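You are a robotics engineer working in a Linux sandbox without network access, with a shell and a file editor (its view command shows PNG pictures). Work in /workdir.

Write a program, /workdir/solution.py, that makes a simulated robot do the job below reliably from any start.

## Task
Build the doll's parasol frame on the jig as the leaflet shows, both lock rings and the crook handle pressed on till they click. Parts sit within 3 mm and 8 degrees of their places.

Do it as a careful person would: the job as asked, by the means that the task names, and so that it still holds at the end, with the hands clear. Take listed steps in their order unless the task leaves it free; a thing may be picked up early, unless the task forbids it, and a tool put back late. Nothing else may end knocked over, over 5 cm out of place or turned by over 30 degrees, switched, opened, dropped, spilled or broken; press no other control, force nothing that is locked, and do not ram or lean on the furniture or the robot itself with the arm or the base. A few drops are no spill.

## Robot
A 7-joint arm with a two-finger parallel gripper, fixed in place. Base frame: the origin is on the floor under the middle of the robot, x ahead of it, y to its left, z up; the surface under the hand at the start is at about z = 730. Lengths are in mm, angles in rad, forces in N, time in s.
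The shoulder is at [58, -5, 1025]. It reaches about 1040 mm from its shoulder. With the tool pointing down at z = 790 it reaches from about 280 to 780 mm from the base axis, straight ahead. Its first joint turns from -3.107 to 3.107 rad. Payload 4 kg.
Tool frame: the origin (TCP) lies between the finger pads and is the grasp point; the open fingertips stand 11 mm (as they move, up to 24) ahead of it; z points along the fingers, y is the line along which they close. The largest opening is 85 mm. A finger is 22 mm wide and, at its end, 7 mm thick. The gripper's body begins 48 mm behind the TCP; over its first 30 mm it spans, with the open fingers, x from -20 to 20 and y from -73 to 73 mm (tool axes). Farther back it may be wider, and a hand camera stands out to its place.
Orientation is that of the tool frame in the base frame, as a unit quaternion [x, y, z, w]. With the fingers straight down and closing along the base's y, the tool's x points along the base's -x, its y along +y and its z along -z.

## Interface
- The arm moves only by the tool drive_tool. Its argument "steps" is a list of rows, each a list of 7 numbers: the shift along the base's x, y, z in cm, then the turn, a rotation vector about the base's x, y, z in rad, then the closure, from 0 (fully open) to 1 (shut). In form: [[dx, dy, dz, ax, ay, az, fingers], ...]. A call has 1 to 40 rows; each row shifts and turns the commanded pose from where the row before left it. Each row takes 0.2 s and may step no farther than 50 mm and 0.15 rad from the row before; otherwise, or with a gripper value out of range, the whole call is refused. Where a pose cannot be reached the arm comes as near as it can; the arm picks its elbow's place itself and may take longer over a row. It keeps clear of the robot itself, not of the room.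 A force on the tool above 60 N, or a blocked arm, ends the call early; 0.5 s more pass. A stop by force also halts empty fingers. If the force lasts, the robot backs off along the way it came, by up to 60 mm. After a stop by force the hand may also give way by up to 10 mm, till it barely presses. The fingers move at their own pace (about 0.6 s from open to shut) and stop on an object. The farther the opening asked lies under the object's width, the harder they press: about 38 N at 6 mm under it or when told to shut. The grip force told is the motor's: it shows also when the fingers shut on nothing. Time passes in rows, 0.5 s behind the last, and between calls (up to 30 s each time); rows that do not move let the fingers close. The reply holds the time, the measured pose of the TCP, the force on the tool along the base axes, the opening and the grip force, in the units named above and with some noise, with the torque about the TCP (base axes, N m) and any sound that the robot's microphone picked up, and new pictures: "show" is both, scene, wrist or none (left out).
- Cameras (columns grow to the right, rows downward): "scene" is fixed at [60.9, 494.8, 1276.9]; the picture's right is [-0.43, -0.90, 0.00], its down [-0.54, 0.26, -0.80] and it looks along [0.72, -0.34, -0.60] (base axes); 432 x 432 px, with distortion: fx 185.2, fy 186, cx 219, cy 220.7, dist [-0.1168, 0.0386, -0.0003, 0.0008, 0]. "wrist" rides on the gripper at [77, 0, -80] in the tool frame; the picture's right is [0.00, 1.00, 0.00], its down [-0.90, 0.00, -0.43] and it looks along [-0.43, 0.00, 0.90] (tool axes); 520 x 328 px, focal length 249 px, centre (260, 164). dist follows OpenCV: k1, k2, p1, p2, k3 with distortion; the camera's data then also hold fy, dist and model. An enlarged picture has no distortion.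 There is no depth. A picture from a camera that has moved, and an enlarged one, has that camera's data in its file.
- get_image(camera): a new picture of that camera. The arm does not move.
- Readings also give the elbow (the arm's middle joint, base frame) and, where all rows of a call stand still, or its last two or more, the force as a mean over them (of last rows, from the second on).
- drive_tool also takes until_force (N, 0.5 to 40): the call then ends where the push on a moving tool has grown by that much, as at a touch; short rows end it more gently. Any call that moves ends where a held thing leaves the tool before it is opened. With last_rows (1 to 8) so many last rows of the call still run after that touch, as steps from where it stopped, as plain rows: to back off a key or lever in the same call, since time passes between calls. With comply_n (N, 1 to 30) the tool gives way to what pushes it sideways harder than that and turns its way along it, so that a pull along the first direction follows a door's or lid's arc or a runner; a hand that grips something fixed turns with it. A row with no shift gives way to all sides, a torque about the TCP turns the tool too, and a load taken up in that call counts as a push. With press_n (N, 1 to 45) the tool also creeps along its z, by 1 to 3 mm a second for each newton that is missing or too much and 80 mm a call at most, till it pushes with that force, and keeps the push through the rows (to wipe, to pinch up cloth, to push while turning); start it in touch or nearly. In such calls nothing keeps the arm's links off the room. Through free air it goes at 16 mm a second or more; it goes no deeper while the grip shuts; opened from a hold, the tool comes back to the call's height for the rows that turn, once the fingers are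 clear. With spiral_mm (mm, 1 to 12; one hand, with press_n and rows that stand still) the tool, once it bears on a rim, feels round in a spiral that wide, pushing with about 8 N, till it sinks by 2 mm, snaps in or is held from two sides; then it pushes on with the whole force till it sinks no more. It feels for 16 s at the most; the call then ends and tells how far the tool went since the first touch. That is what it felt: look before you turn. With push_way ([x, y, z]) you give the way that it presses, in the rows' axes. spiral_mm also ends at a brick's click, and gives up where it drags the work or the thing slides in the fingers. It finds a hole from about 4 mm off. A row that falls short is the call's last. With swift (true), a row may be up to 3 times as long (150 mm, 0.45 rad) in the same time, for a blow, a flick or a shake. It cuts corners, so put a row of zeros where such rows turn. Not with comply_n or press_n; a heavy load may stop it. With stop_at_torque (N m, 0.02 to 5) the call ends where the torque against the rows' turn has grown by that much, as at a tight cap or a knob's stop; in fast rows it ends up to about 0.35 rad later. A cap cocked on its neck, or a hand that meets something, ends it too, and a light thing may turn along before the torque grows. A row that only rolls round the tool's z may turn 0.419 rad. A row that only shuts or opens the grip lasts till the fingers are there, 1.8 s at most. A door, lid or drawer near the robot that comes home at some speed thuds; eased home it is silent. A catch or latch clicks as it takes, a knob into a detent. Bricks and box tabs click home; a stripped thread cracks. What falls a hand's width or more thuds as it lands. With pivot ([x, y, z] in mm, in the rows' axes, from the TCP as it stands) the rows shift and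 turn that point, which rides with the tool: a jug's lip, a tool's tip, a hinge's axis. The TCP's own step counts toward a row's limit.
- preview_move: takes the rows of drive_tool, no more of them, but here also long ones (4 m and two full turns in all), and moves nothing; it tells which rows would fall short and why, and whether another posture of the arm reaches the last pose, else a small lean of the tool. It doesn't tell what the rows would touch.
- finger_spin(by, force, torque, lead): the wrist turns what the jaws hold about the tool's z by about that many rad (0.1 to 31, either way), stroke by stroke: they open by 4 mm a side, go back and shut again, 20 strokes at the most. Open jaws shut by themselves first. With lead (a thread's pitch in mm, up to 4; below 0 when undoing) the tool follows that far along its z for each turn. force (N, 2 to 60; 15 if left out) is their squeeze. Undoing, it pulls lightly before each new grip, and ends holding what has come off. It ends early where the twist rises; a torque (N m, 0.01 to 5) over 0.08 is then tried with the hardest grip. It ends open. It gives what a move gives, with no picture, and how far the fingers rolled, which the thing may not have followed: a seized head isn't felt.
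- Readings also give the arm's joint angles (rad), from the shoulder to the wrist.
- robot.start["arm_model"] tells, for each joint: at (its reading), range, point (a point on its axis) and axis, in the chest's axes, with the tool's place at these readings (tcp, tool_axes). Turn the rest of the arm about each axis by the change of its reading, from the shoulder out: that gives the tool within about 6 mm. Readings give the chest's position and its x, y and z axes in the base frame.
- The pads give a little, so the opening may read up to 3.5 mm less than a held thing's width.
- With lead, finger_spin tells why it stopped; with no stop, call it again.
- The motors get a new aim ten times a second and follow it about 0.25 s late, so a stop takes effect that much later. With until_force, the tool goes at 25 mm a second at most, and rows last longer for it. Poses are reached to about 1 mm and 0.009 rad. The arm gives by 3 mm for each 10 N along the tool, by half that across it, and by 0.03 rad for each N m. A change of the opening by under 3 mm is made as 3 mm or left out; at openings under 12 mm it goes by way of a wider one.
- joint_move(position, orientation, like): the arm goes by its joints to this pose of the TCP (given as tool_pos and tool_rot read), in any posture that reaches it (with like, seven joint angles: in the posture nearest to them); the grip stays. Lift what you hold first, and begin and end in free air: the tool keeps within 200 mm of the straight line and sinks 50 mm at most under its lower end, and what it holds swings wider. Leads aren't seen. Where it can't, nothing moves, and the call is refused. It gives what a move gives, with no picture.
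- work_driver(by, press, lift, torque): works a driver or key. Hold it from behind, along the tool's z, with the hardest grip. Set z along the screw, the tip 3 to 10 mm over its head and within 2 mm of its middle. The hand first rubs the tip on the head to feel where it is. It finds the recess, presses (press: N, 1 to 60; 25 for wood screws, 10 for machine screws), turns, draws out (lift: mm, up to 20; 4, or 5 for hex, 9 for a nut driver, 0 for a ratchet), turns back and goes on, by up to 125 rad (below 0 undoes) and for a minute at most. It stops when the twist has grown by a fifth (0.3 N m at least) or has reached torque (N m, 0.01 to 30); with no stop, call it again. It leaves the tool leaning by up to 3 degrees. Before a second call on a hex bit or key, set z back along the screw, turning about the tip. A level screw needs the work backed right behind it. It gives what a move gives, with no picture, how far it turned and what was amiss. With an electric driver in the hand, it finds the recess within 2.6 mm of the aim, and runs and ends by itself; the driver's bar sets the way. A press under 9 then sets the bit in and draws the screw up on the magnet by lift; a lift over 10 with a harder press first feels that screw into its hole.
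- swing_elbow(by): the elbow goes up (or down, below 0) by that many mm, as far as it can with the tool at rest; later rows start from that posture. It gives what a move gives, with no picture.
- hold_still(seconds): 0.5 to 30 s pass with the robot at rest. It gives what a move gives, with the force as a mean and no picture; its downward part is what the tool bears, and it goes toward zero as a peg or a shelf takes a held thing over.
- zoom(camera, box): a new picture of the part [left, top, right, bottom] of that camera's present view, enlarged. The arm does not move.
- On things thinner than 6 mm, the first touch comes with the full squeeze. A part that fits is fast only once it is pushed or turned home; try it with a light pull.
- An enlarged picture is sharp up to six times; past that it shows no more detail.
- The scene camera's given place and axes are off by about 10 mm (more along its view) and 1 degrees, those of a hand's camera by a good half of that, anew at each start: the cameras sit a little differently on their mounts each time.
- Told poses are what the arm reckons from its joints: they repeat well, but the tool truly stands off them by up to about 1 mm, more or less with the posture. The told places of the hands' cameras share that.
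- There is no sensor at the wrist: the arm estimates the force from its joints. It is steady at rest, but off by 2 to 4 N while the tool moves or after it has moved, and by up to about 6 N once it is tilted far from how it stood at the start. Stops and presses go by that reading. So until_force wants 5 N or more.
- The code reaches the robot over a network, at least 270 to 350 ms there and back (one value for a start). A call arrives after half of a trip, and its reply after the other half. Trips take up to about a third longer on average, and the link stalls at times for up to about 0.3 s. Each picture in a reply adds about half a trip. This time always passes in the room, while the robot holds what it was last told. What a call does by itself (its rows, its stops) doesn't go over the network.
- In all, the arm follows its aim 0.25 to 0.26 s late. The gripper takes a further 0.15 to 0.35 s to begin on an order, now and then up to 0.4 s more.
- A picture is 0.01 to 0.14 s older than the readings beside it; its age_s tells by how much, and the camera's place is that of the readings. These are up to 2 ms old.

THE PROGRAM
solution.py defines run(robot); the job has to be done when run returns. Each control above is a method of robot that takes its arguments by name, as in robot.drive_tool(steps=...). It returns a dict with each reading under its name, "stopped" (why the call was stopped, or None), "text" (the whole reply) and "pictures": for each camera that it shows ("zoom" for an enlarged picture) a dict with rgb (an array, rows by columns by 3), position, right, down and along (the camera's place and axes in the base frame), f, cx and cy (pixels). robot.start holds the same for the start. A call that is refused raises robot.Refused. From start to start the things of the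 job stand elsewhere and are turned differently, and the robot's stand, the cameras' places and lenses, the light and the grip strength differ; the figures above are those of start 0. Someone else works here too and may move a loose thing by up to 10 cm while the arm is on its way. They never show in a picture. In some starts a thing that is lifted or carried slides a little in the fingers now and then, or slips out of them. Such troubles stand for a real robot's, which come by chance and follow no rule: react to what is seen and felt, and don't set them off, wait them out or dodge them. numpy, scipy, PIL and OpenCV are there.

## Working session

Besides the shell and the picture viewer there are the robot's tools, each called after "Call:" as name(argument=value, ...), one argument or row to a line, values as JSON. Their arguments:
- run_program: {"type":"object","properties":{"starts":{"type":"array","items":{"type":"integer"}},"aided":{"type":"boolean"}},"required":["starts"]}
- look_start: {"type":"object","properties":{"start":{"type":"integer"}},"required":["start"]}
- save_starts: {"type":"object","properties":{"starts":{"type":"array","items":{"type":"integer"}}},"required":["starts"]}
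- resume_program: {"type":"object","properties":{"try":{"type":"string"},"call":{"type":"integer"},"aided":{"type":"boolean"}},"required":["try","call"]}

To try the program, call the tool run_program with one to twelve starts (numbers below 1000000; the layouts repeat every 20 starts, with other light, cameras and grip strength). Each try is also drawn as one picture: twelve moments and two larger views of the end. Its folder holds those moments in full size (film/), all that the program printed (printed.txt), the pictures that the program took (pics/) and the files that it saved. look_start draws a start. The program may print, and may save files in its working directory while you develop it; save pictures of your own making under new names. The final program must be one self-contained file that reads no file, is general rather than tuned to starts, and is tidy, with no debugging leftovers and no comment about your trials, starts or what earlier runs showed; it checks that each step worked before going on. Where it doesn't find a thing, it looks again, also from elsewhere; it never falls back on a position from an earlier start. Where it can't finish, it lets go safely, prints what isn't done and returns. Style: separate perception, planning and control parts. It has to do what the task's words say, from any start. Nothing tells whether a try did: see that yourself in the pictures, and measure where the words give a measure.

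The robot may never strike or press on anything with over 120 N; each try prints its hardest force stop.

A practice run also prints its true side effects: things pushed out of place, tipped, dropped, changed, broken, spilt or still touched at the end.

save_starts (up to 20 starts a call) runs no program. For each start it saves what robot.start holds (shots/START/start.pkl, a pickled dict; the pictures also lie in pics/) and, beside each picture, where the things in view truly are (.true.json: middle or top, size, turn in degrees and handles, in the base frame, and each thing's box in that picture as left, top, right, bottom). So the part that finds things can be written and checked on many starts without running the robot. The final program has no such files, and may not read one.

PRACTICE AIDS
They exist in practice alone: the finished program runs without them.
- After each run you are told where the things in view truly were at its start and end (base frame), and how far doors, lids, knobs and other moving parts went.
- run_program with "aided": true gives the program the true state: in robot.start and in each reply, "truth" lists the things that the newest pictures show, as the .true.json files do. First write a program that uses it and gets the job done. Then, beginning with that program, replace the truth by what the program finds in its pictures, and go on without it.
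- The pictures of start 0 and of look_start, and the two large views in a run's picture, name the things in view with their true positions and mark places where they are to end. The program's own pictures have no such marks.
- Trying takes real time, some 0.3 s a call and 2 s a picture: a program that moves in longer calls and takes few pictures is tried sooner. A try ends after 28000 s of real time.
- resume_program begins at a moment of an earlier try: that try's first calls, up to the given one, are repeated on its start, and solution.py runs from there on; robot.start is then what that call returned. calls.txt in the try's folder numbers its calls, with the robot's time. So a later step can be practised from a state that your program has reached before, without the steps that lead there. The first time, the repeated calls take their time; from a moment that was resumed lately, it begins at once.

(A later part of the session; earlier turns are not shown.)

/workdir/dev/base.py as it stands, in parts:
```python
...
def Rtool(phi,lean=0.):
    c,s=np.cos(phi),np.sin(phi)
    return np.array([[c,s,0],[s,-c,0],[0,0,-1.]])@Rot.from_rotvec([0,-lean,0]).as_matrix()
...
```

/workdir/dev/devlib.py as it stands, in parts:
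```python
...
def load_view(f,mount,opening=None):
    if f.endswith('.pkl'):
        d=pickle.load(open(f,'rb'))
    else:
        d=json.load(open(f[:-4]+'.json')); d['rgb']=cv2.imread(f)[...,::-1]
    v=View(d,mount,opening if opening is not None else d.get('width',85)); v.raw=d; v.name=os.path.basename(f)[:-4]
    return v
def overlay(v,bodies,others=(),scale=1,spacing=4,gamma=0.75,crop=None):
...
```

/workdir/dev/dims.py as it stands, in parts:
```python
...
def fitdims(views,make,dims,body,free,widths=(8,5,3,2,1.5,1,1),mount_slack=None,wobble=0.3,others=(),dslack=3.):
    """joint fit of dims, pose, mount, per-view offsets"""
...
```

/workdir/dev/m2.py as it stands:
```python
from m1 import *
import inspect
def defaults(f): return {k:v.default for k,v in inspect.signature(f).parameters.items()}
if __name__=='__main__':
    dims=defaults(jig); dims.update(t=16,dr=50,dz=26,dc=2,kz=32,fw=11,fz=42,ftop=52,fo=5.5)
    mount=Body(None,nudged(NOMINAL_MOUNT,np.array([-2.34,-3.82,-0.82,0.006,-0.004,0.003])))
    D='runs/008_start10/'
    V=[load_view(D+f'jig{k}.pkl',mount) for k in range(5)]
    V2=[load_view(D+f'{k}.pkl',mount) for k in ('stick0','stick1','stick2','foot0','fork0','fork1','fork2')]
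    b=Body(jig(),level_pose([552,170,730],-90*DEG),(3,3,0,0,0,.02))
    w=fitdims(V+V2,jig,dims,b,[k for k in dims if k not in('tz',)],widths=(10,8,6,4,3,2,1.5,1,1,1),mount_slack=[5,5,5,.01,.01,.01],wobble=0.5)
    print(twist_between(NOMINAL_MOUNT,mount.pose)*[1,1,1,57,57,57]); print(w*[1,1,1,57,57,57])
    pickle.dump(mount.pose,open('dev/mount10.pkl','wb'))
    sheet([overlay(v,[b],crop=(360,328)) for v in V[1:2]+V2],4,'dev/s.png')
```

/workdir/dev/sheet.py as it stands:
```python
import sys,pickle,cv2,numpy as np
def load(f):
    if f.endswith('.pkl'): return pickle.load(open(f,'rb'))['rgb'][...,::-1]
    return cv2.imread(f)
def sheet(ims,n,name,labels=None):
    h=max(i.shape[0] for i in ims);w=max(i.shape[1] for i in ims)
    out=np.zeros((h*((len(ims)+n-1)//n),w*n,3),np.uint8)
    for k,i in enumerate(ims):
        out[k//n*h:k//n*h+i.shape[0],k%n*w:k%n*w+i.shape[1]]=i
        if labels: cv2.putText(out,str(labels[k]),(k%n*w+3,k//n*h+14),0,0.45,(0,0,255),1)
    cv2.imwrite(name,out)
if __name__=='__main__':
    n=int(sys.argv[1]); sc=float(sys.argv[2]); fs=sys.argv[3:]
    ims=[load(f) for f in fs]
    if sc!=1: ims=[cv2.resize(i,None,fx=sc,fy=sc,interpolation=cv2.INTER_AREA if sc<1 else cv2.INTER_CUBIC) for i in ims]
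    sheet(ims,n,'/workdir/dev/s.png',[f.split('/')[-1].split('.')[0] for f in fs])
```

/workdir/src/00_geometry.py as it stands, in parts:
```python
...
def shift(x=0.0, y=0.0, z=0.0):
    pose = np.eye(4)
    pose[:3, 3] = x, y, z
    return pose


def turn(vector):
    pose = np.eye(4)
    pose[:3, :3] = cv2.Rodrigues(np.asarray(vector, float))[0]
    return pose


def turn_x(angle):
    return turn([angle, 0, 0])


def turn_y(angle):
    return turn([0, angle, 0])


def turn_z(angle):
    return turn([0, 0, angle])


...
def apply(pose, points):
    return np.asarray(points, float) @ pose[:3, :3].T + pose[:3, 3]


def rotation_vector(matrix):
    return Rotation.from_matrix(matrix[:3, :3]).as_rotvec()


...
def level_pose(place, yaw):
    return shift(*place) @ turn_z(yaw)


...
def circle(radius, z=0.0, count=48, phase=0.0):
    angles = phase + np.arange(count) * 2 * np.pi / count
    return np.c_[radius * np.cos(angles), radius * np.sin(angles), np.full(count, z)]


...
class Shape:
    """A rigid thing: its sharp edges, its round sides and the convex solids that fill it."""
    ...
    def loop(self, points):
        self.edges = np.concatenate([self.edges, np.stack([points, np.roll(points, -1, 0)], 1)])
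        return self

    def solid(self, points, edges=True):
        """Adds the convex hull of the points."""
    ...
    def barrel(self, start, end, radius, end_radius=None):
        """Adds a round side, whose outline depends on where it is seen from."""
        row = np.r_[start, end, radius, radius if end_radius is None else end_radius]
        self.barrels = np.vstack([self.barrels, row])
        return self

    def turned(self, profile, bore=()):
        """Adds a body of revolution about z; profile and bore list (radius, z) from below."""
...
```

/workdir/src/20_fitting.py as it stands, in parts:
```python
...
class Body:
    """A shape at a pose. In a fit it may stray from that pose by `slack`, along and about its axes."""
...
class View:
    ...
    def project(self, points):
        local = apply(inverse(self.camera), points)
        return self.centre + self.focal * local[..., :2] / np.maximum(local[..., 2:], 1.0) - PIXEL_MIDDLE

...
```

View /workdir/dev/s.png

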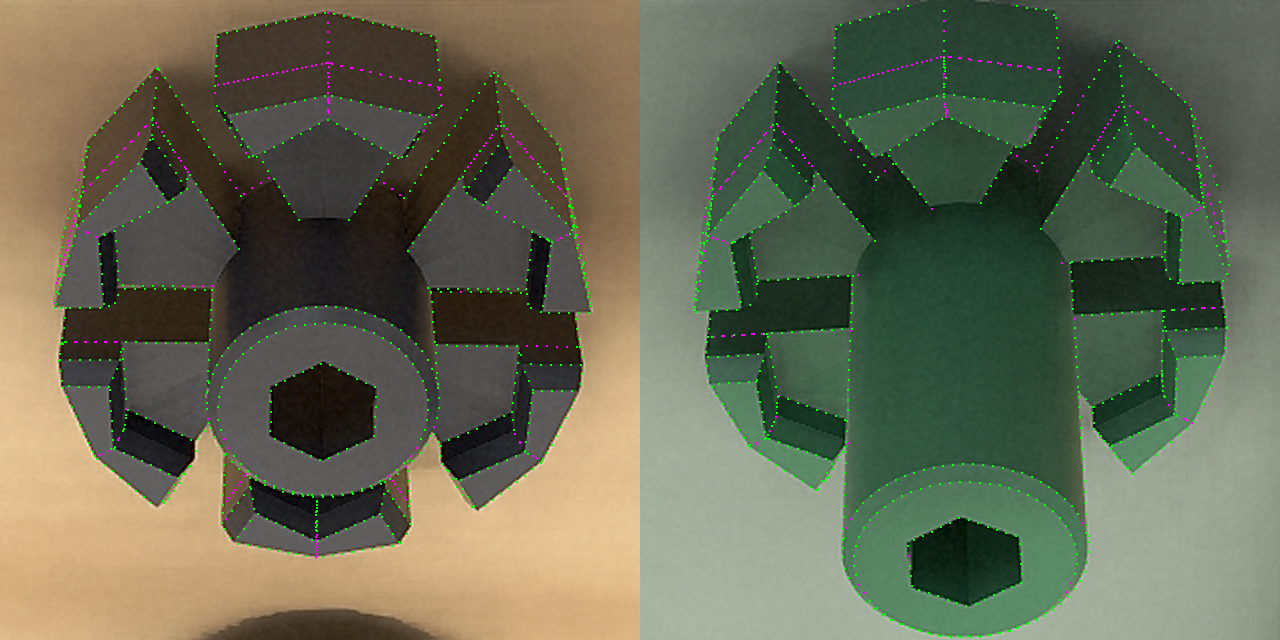

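```bash
cd /workdir
cat > dev/m5.py <<'E'
from m2 import *
mount=Body(None,pickle.load(open('dev/mount10.pkl','rb')))
D='runs/008_start10/';D5='runs/005_start10/';D6='runs/006_start10/'
def ring(r=25,h=8,c=1,ri=10.8,ci=1.2,cb=0.01): return Shape().turned([(r,0),(r,h-c),(r-c,h)],[(ri,h-ci),(ri+ci,h)])
def sleeve(r=8.75,h=22,c=0.6,ri=5.5,ci=0.8): return Shape().turned([(r,0),(r,h-c),(r-c,h)],[(ri,h-ci),(ri+ci,h)])
def collar(r=8.75,h=11,c=2,cz=2.5,ri=3.3,ci=1,cb=1): return Shape().turned([(r-cb,0),(r,cb),(r,h-cz),(r-c,h)],[(ri,h-ci),(ri+ci,h)])
def cup(r=15,h=13,ri=12,hole=3.5,fl=3,c=0.5): 
    s=Shape().turned([(r-c,0),(r,c),(r,h-c),(r-c,h)],[(ri,fl),(ri,h)]).loop(circle(hole,fl)); return s
def crook(r=7,rt=6.5,z1=20,z2=40,R=19.5,sw=3.3,h=0):
    s=Shape().turned([(r,0),(r,z1)]).barrel([0,0,z1],[0,0,z2],rt)
    P=[np.array([R-R*np.cos(a),0,z2+R*np.sin(a)]) for a in np.linspace(0,sw,19)]
    for a,b in zip(P,P[1:]): s.barrel(a,b,rt)
    return s
def rib(x0=-4,x1=148,w=2.5,h=3,e=1.5,pr=1.5,pl=6,c0=78,c1=94,cw=5,cz=13,ct=1):
    s=Shape().solid([(x,y,z) for y in(-w,w) for x,z in ((x0,h-e),(x0,e-h),(x0+e,h),(x0+e,-h),(x1,h-e),(x1,e-h),(x1-e,h),(x1-e,-h))])
    s.add(Shape().turned([(pr,-pl),(pr,pl)]),turn_x(np.pi/2))
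    for g in (1,-1): s.solid([(x,g*y,z) for x in (c0,c1) for y,z in ((w,-h),(w+ct,-h),(w+ct,h),(cw+ct,cz),(cw,cz),(w,h))][:])
    return s
def stretcher(x0=-3,x1=86,w=2,h=3,e=1.5,pr=1.5,pl=6):
    s=Shape().solid([(x,y,z) for y in(-w,w) for x,z in ((x0,h-e),(x0,e-h),(x0+e,h),(x0+e,-h),(x1,h-e),(x1,e-h),(x1-e,h),(x1-e,-h))])
    return s.add(Shape().turned([(pr,-pl),(pr,pl)]),turn_x(np.pi/2))
ims=[]
def go(make,files,pose,slack,free=None,show=2,w1=(10,8,5,4,3,2),**kw):
    V=[load_view(f+'.pkl',mount) for f in files]
    dims=defaults(make); b=Body(make(**dims),pose,slack); print(make.__name__)
    fitdims(V,make,dims,b,[],widths=w1,wobble=0.4)
    fitdims(V,make,dims,b,free or list(dims),widths=kw.get('w2',(3,3,2,2,1.5,1.5,1,1,1)),wobble=0.3,dslack=1.5)
    ims.extend([overlay(v,[b],crop=(400,328)) for v in V[:show]]); return b
if __name__=='__main__':
    s3=(2,2,0.2,0,0,0)
    go(ring,[D5+'ring_obl'],level_pose([511.5,-72,748],0),s3,show=1)
    go(ring,[D+'ring0',D+'ring1'],level_pose([511.5,-156,748],0),s3,show=1)
    go(sleeve,[D5+'sleeve_obl',D+'sleeve0',D+'sleeve1'],level_pose([581.5,-72,742],0),s3,show=1)
    go(collar,[D5+'collar_obl',D+'collar0',D+'collar1'],level_pose([651.5,-72,746],0),s3,show=1)
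    go(cup,[D5+'cup_obl',D+'cup0',D+'cup1'],level_pose([729.5,-116,730],0),s3,show=2)
    go(crook,[D5+'crook_obl',D+'crook0',D+'crook1',D+'crook2'],level_pose([651.5,-143,742],-np.pi/2)@turn_y(3*DEG),(3,3,0.2,.02,.05,.05),show=2,w1=(15,12,10,8,5),w2=(8,6,5,4,3,2,1.5,1))
    sheet(ims,4,'dev/s.png')
E
python3 dev/m5.py
```

```text
ring
score 0.84 pos [511.59 -72.27 748.03] rot [0. 0. 0.] 
score 0.85 pos [512.35 -72.25 748.03] rot [0. 0. 0.] r=25.21(0.07) h=7.07(0.06) c=0.99(0.02) ri=10.79(0.04) ci=1.41(0.04) cb=0.01(1.50)
ring
score 0.83 pos [ 511.79 -155.84  748.06] rot [0. 0. 0.] 
score 0.81 pos [ 512.03 -155.66  748.17] rot [0. 0. 0.] r=25.14(0.05) h=7.17(0.04) c=0.99(0.02) ri=10.74(0.03) ci=1.39(0.03) cb=0.01(1.50)
sleeve
score 0.78 pos [579.59 -71.3  743.05] rot [0. 0. 0.] 
score 0.82 pos [580.05 -71.48 743.16] rot [0. 0. 0.] r=8.85(0.02) h=21.32(0.05) c=0.47(0.01) ri=5.36(0.01) ci=1.13(0.01)
collar
score 0.73 pos [650.8  -71.53 746.5 ] rot [0. 0. 0.] 
score 0.85 pos [650.98 -71.63 746.57] rot [0. 0. 0.] r=8.94(0.02) h=10.51(0.06) c=2.17(0.01) cz=2.24(0.02) ri=3.20(0.01) ci=1.15(0.02) cb=1.67(0.06)
cup
score 0.75 pos [ 729.4  -116.09  730.19] rot [0. 0. 0.] 
score 0.86 pos [ 729.51 -116.05  730.27] rot [0. 0. 0.] r=14.96(0.02) h=12.48(0.04) ri=12.43(0.02) hole=3.85(0.02) fl=2.51(0.05) c=0.46(0.01)
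crook
score 0.77 pos [ 652.49 -144.87  740.94] rot [  1.43  -1.02 -89.78] 
score 0.57 pos [ 652.5  -145.17  740.7 ] rot [  3.03   0.08 -89.73] r=8.28(0.02) rt=6.29(0.01) z1=21.32(0.10) z2=43.33(0.13) R=17.82(0.03) sw=3.17(0.05) h=0.00(1.50)
```

View /workdir/dev/s.png

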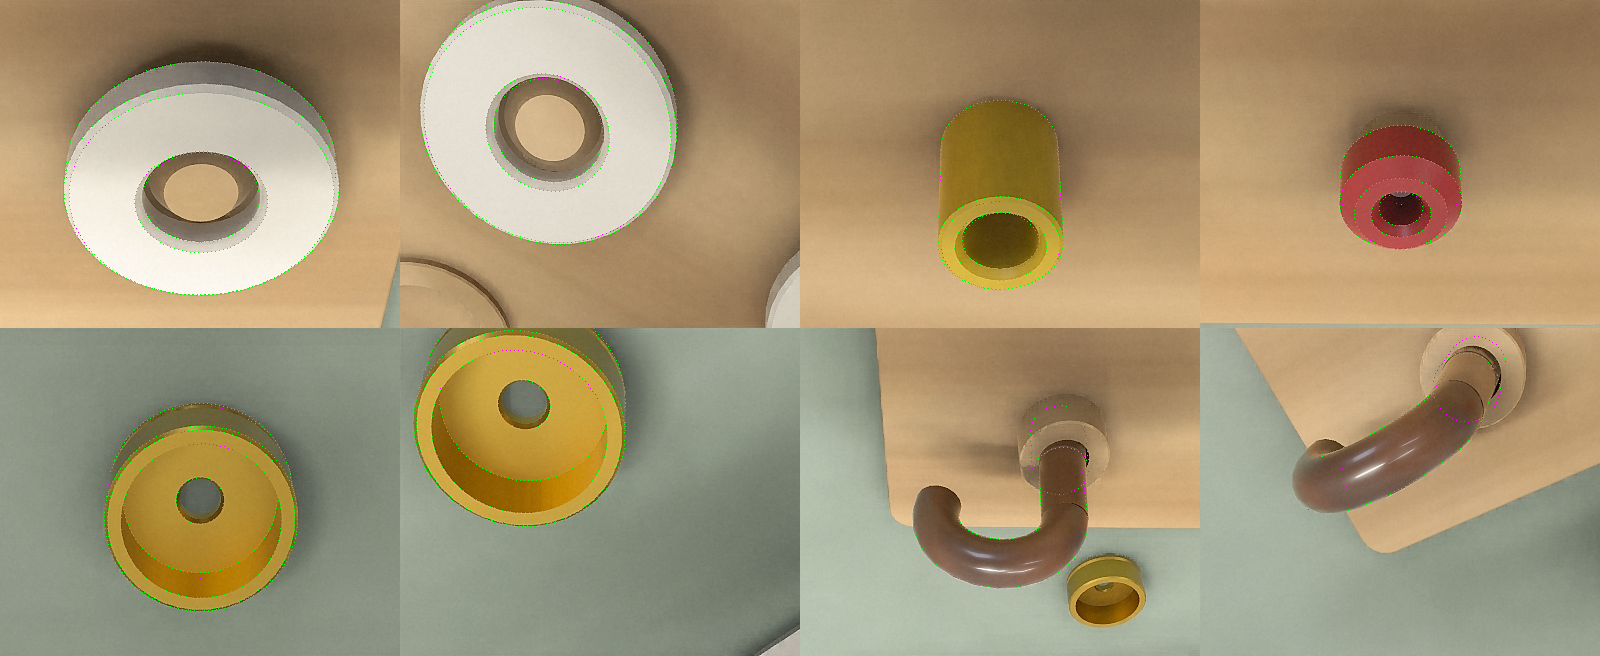

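```bash
cd /workdir; cat > dev/m6.py <<'E'
from m5 import *
def rect(d,pose,xs,ys,z,S):
    u,v=np.meshgrid(np.arange(*xs,1/S),np.arange(*ys,1/S)); P=apply(pose,np.stack([u,v,0*u+z],-1))
    im=cv2.remap(d.rgb[...,::-1],d.project(P).astype('f4'),None,cv2.INTER_CUBIC)
    for x in range(xs[0],xs[1],20):
        for y in range(ys[0],ys[1],20): cv2.circle(im,(int((x-xs[0])*S),int((y-ys[0])*S)),1,(255,0,0) if x and y else (0,0,255),-1)
    return im
if __name__=='__main__':
    s=(3,3,0.2,0,0,.02)
    y=-6.6*DEG
    b=go(rib,[D6+k for k in('rib_top','rib_pin','rib_clip','rib_obl','rib_clip_obl')],level_pose([581.5,406,755],y)@shift(-72),s,show=5,w1=(8,6,5,4,3),w2=(10,8,6,4,3,2,1.5,1,1))
    b=go(stretcher,[D5+'stretch_top',D6+'stretch_obl',D6+'rib_pin'],level_pose([443.5,421,755],y)@shift(-41.5),s,show=2,w2=(5,4,3,2,1.5,1,1))
    sheet(ims,4,'dev/s.png')
    sheet([rect(load_view(D+'jig2.pkl',mount),np.eye(4),(0,1),(0,1),742,1)*0]*0+[rect(load_view(D6+'jig.pkl',mount),level_pose([546.5,-114,730],-np.pi/2),(-100,100),(-160,160),12,2),rect(load_view(D+'board0.pkl',mount),level_pose([546.5,-114,730],-np.pi/2),(-100,100),(-160,160),12,2),rect(load_view(D+'rack0.pkl',mount),level_pose([543.5,495,730],y),(-180,180),(-160,160),12,2)],3,'dev/s2.png')
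E
python3 dev/m6.py
```

```text
rib
score 0.67 pos [510.71 413.08 755.29] rot [ 0.    0.   -6.43] 
score 0.69 pos [510.44 412.95 755.21] rot [ 0.    0.   -6.38] x0=-4.24(0.04) x1=146.12(0.28) w=2.49(0.01) h=3.82(0.03) e=-0.00(0.03) pr=0.00(0.02) pl=6.00(1.50) c0=78.55(0.17) c1=94.92(0.19) cw=3.88(0.02) cz=9.96(0.04) ct=-0.00(0.03)
stretcher
score 0.85 pos [402.23 425.24 754.88] rot [ 0.    0.   -6.46] 
score 0.80 pos [402.13 425.3  754.88] rot [ 0.    0.   -6.46] x0=-3.05(0.08) x1=86.29(0.15) w=1.89(0.02) h=2.77(0.03) e=1.85(0.05) pr=1.50(0.05) pl=6.18(0.09)
```

View /workdir/dev/s.png

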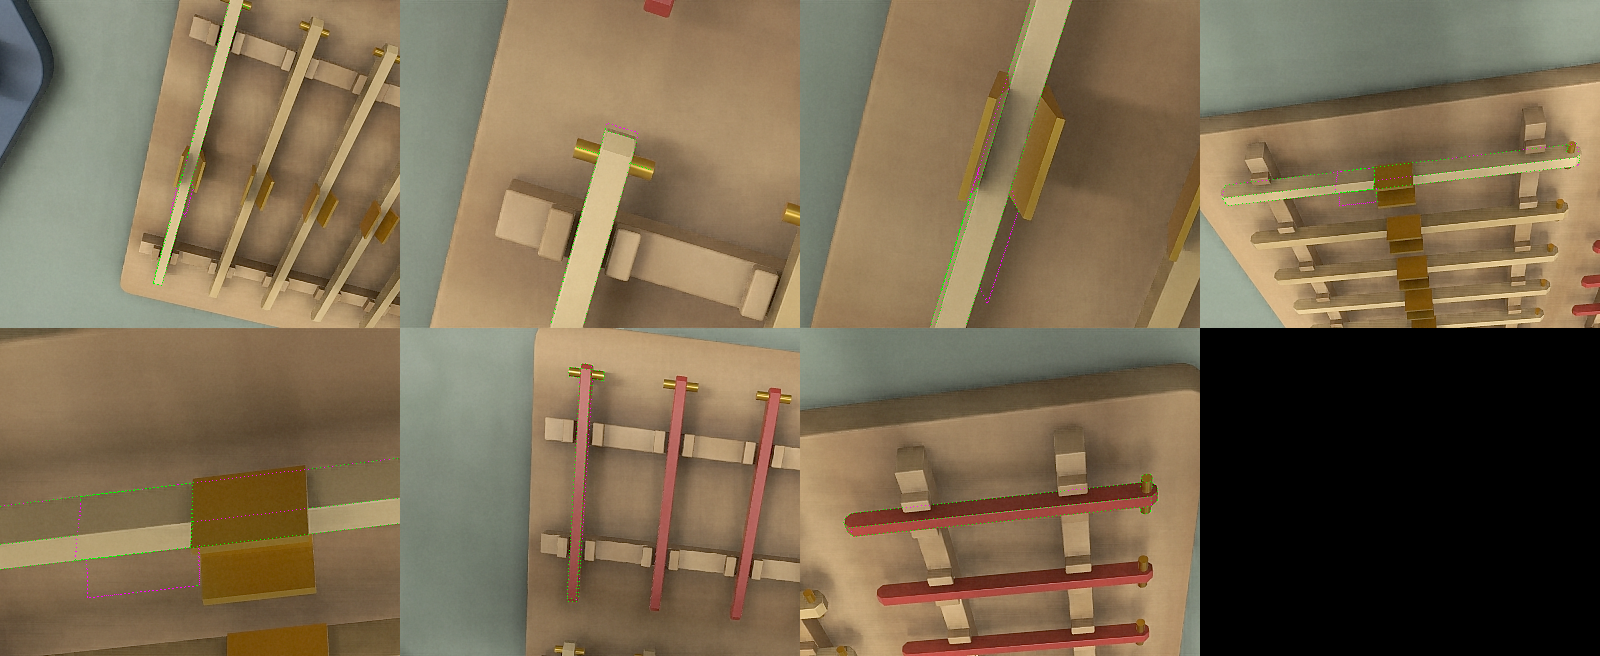

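View /workdir/dev/s2.png

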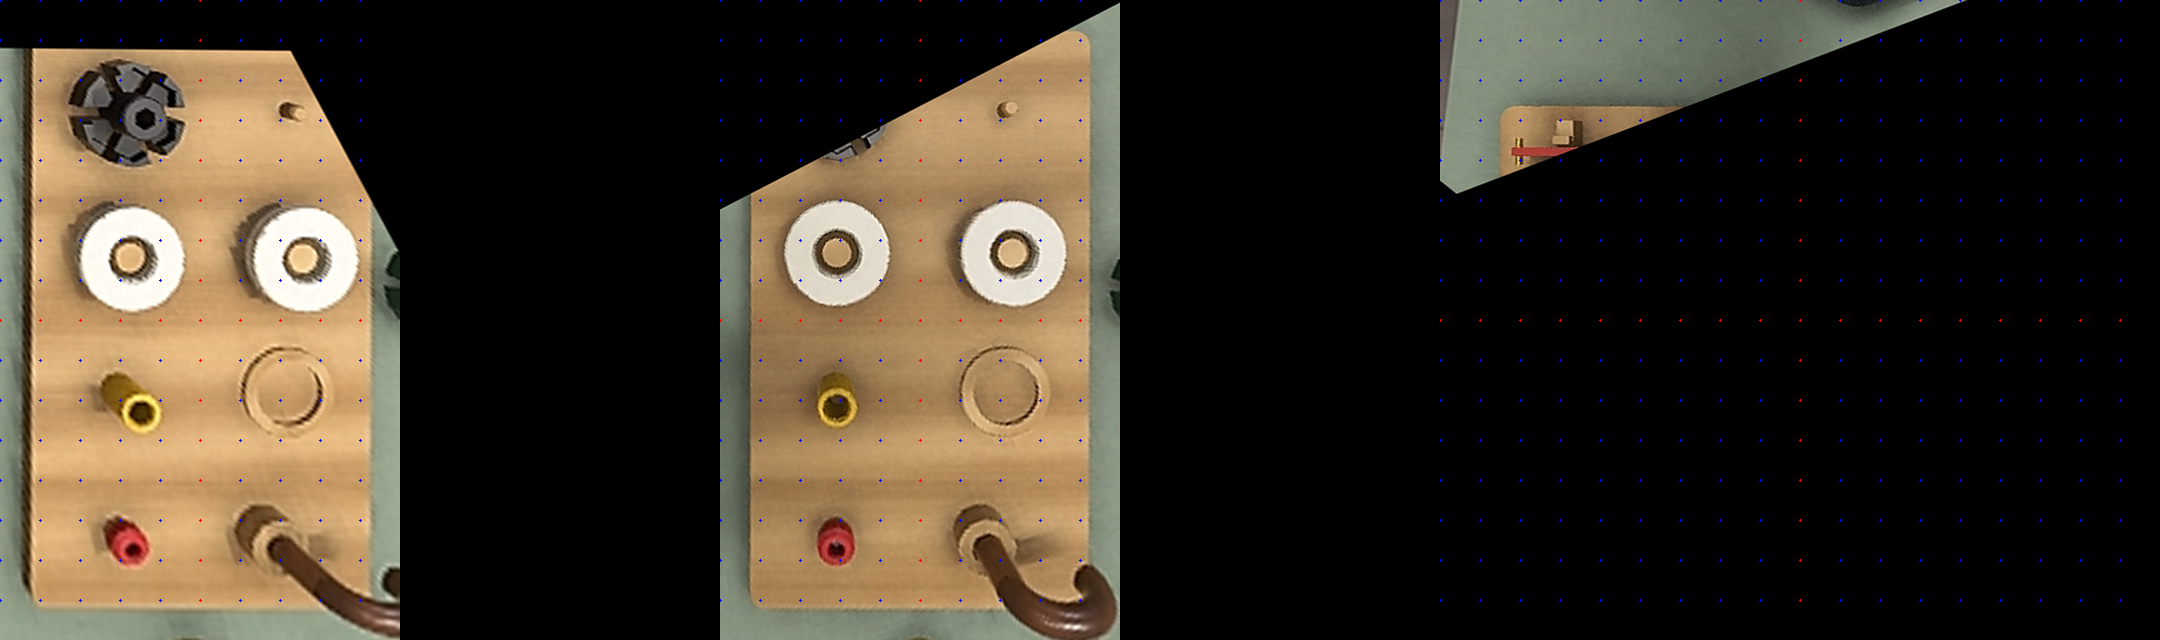

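```bash
cd /workdir
cat > dev/m7.py <<'E'
from m5 import *
def pads(w=20,tip=24,hw=11,th=7,off=0,L=37.5,e=0):
    s=Shape()
    for g in (1,-1): s.box((off-hw,off+hw),(g*w/2+e,g*(w/2+th)+e),(tip-L,tip))
    return s
for n,w,tip in (('w_0',85,11),('w_42',49.2,21),('w_75',21.3,24),('w_100',0.3,24)):
    v=load_view(f'runs/007_start10/{n}.pkl',mount); v.fingers=None
    dims=defaults(pads); dims.update(w=w,tip=tip); b=Body(pads(**dims),np.eye(4),in_hand=True)
    fitdims([v],pads,dims,b,['w','tip','e','th'],widths=(4,3,2,1.5,1,1),wobble=0)
    ims.append(overlay(v,[b],gamma=0.5)[140:])
sheet(ims,2,'dev/s.png')
# pseudo-inverse check
import re
def fk(q):
    T=shift(60,0,1024.6); J=[]
    for k,(ax,after) in enumerate((((0,0,1),None),((0,1,0),(0,-11.8,420.7)),((0,0,-1),None),((0,1,0),(0,12.8,314.4)),((0,0,-1),None),((0,1,0),(0,0,309.5)),((0,0,-1),None))):
        J.append((T[:3,:3]@ax,T[:3,3])); T=T@turn(np.array(ax)*q[k])
        if after: T=T@shift(*after)
    T=T@turn_z(np.pi)
    return T,np.array([np.r_[np.cross(a,T[:3,3]-p)/1000,a] for a,p in J]).T
from base import Rtool
rows=[]
for l in open('runs/008_start10/moves.txt').readlines()[:22]:
    n=[float(x) for x in re.findall(r'-?\d+\.?\d*',l)]; rows.append((np.array(n[:3]),n[3]*DEG,n[4]*DEG,np.array(n[11:18])))
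for a,b in zip(rows,rows[1:]):
    q=a[3].copy()
    for t in np.linspace(0,1,60):
        T,J=fk(q); p=a[0]+(b[0]-a[0])*t; R=Rtool(a[1]+(b[1]-a[1])*t,a[2]+(b[2]-a[2])*t)
        e=np.r_[(p-T[:3,3])/1000,rotation_vector(R@T[:3,:3].T)]; q+=J.T@np.linalg.solve(J@J.T+1e-5*np.eye(6),e)
    print(b[3]-a[3],'err',q-b[3])
E
python3 dev/m7.py
```

```text
score 0.71 pos [0. 0. 0.] rot [0. 0. 0.] w=85.53(0.07) tip=11.08(0.05) e=-0.05(0.03) th=6.59(0.05)
score 0.72 pos [0. 0. 0.] rot [0. 0. 0.] w=49.51(0.07) tip=21.39(0.07) e=-0.11(0.03) th=6.55(0.06)
score 0.74 pos [0. 0. 0.] rot [0. 0. 0.] w=21.29(0.07) tip=24.35(0.08) e=-0.09(0.03) th=6.63(0.06)
score 0.60 pos [0. 0. 0.] rot [0. 0. 0.] w=-0.00(0.07) tip=24.15(0.08) e=-0.79(0.03) th=6.38(0.06)
[ 0.3   0.03  0.37 -0.24 -0.15  0.07 -1.09] err [-0.01  0.   -0.02  0.01  0.01 -0.   -0.  ]
[ 0.03 -0.23  0.34  0.28 -0.22 -0.34 -1.34] err [ 0.   -0.    0.01  0.   -0.01 -0.01  0.01]
[ 0.33  0.13  0.39 -0.25 -0.07  0.31 -1.52] err [ 0.01 -0.    0.02  0.   -0.01 -0.    0.01]
[ 0.04 -0.16  0.25  0.28 -0.28 -0.19 -0.96] err [-0.01  0.   -0.02 -0.    0.01  0.   -0.  ]
[-0.97 -0.18 -1.2   0.86 -0.49 -1.53  0.36] err [-0.    0.   -0.    0.01  0.04 -0.01 -0.03]
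[ 0.14  0.76 -0.74 -0.99 -1.38 -1.29  1.69] err [ 1.19 -0.45  2.53  0.06  1.51  2.8  -1.97]
[-0.41  0.62 -0.49  0.16 -0.09  0.16  1.43] err [ 0.    0.01 -0.01  0.    0.01 -0.   -0.  ]
[0. 0. 0. 0. 0. 0. 0.] err [-0.  0. -0.  0.  0.  0.  0.]
[-0.05 -0.06  0.03 -0.04  0.02 -0.14  0.04] err [-0.   -0.01  0.01 -0.   -0.    0.    0.01]
[-0.03  0.13  0.07  0.08  0.1   0.07  0.04] err [-0.    0.   -0.   -0.    0.   -0.    0.01]
[-0.03 -0.05  0.05 -0.02  0.06 -0.09  0.05] err [-0.   -0.    0.   -0.   -0.    0.    0.01]
[ 0.04 -0.17 -0.09 -0.12 -0.13 -0.1  -0.03] err [-0.    0.01 -0.   -0.    0.   -0.    0.01]
[-0.21 -0.5   0.3   0.63  0.24  0.66 -1.61] err [ 0.06  0.17 -0.14 -0.    0.09 -0.23 -0.04]
[ 0.08  0.13  0.23  0.15  0.34  0.1  -0.23] err [-0.    0.01 -0.   -0.   -0.   -0.01  0.01]
[ 0.57  0.11  0.21 -1.01 -0.62 -0.7   0.67] err [-0.    0.   -0.01  0.    0.01 -0.   -0.  ]
[ 0.04 -0.13 -0.05 -0.18 -0.07 -0.19  0.08] err [-0. -0.  0. -0. -0.  0.  0.]
[-0.47 -0.09 -0.16  0.48 -0.07  0.1  -0.03] err [-0.   -0.    0.01 -0.   -0.01  0.01  0.01]
[ 0.01  0.16  0.13  0.18  0.15  0.21 -0.1 ] err [-0.01  0.   -0.   -0.    0.01 -0.    0.  ]
[-0.77  0.14 -0.27  0.83  0.66  0.61 -0.31] err [-0.    0.02 -0.01 -0.01 -0.01 -0.02  0.02]
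[-0.11 -0.19 -0.35 -0.19 -0.53 -0.07  0.28] err [ 0.    0.01  0.   -0.    0.   -0.01  0.01]
[ 0.58  0.31  0.13 -0.95 -0.4  -0.89  1.87] err [ 0.04  0.08 -0.13 -0.    0.09 -0.09 -0.08]
```

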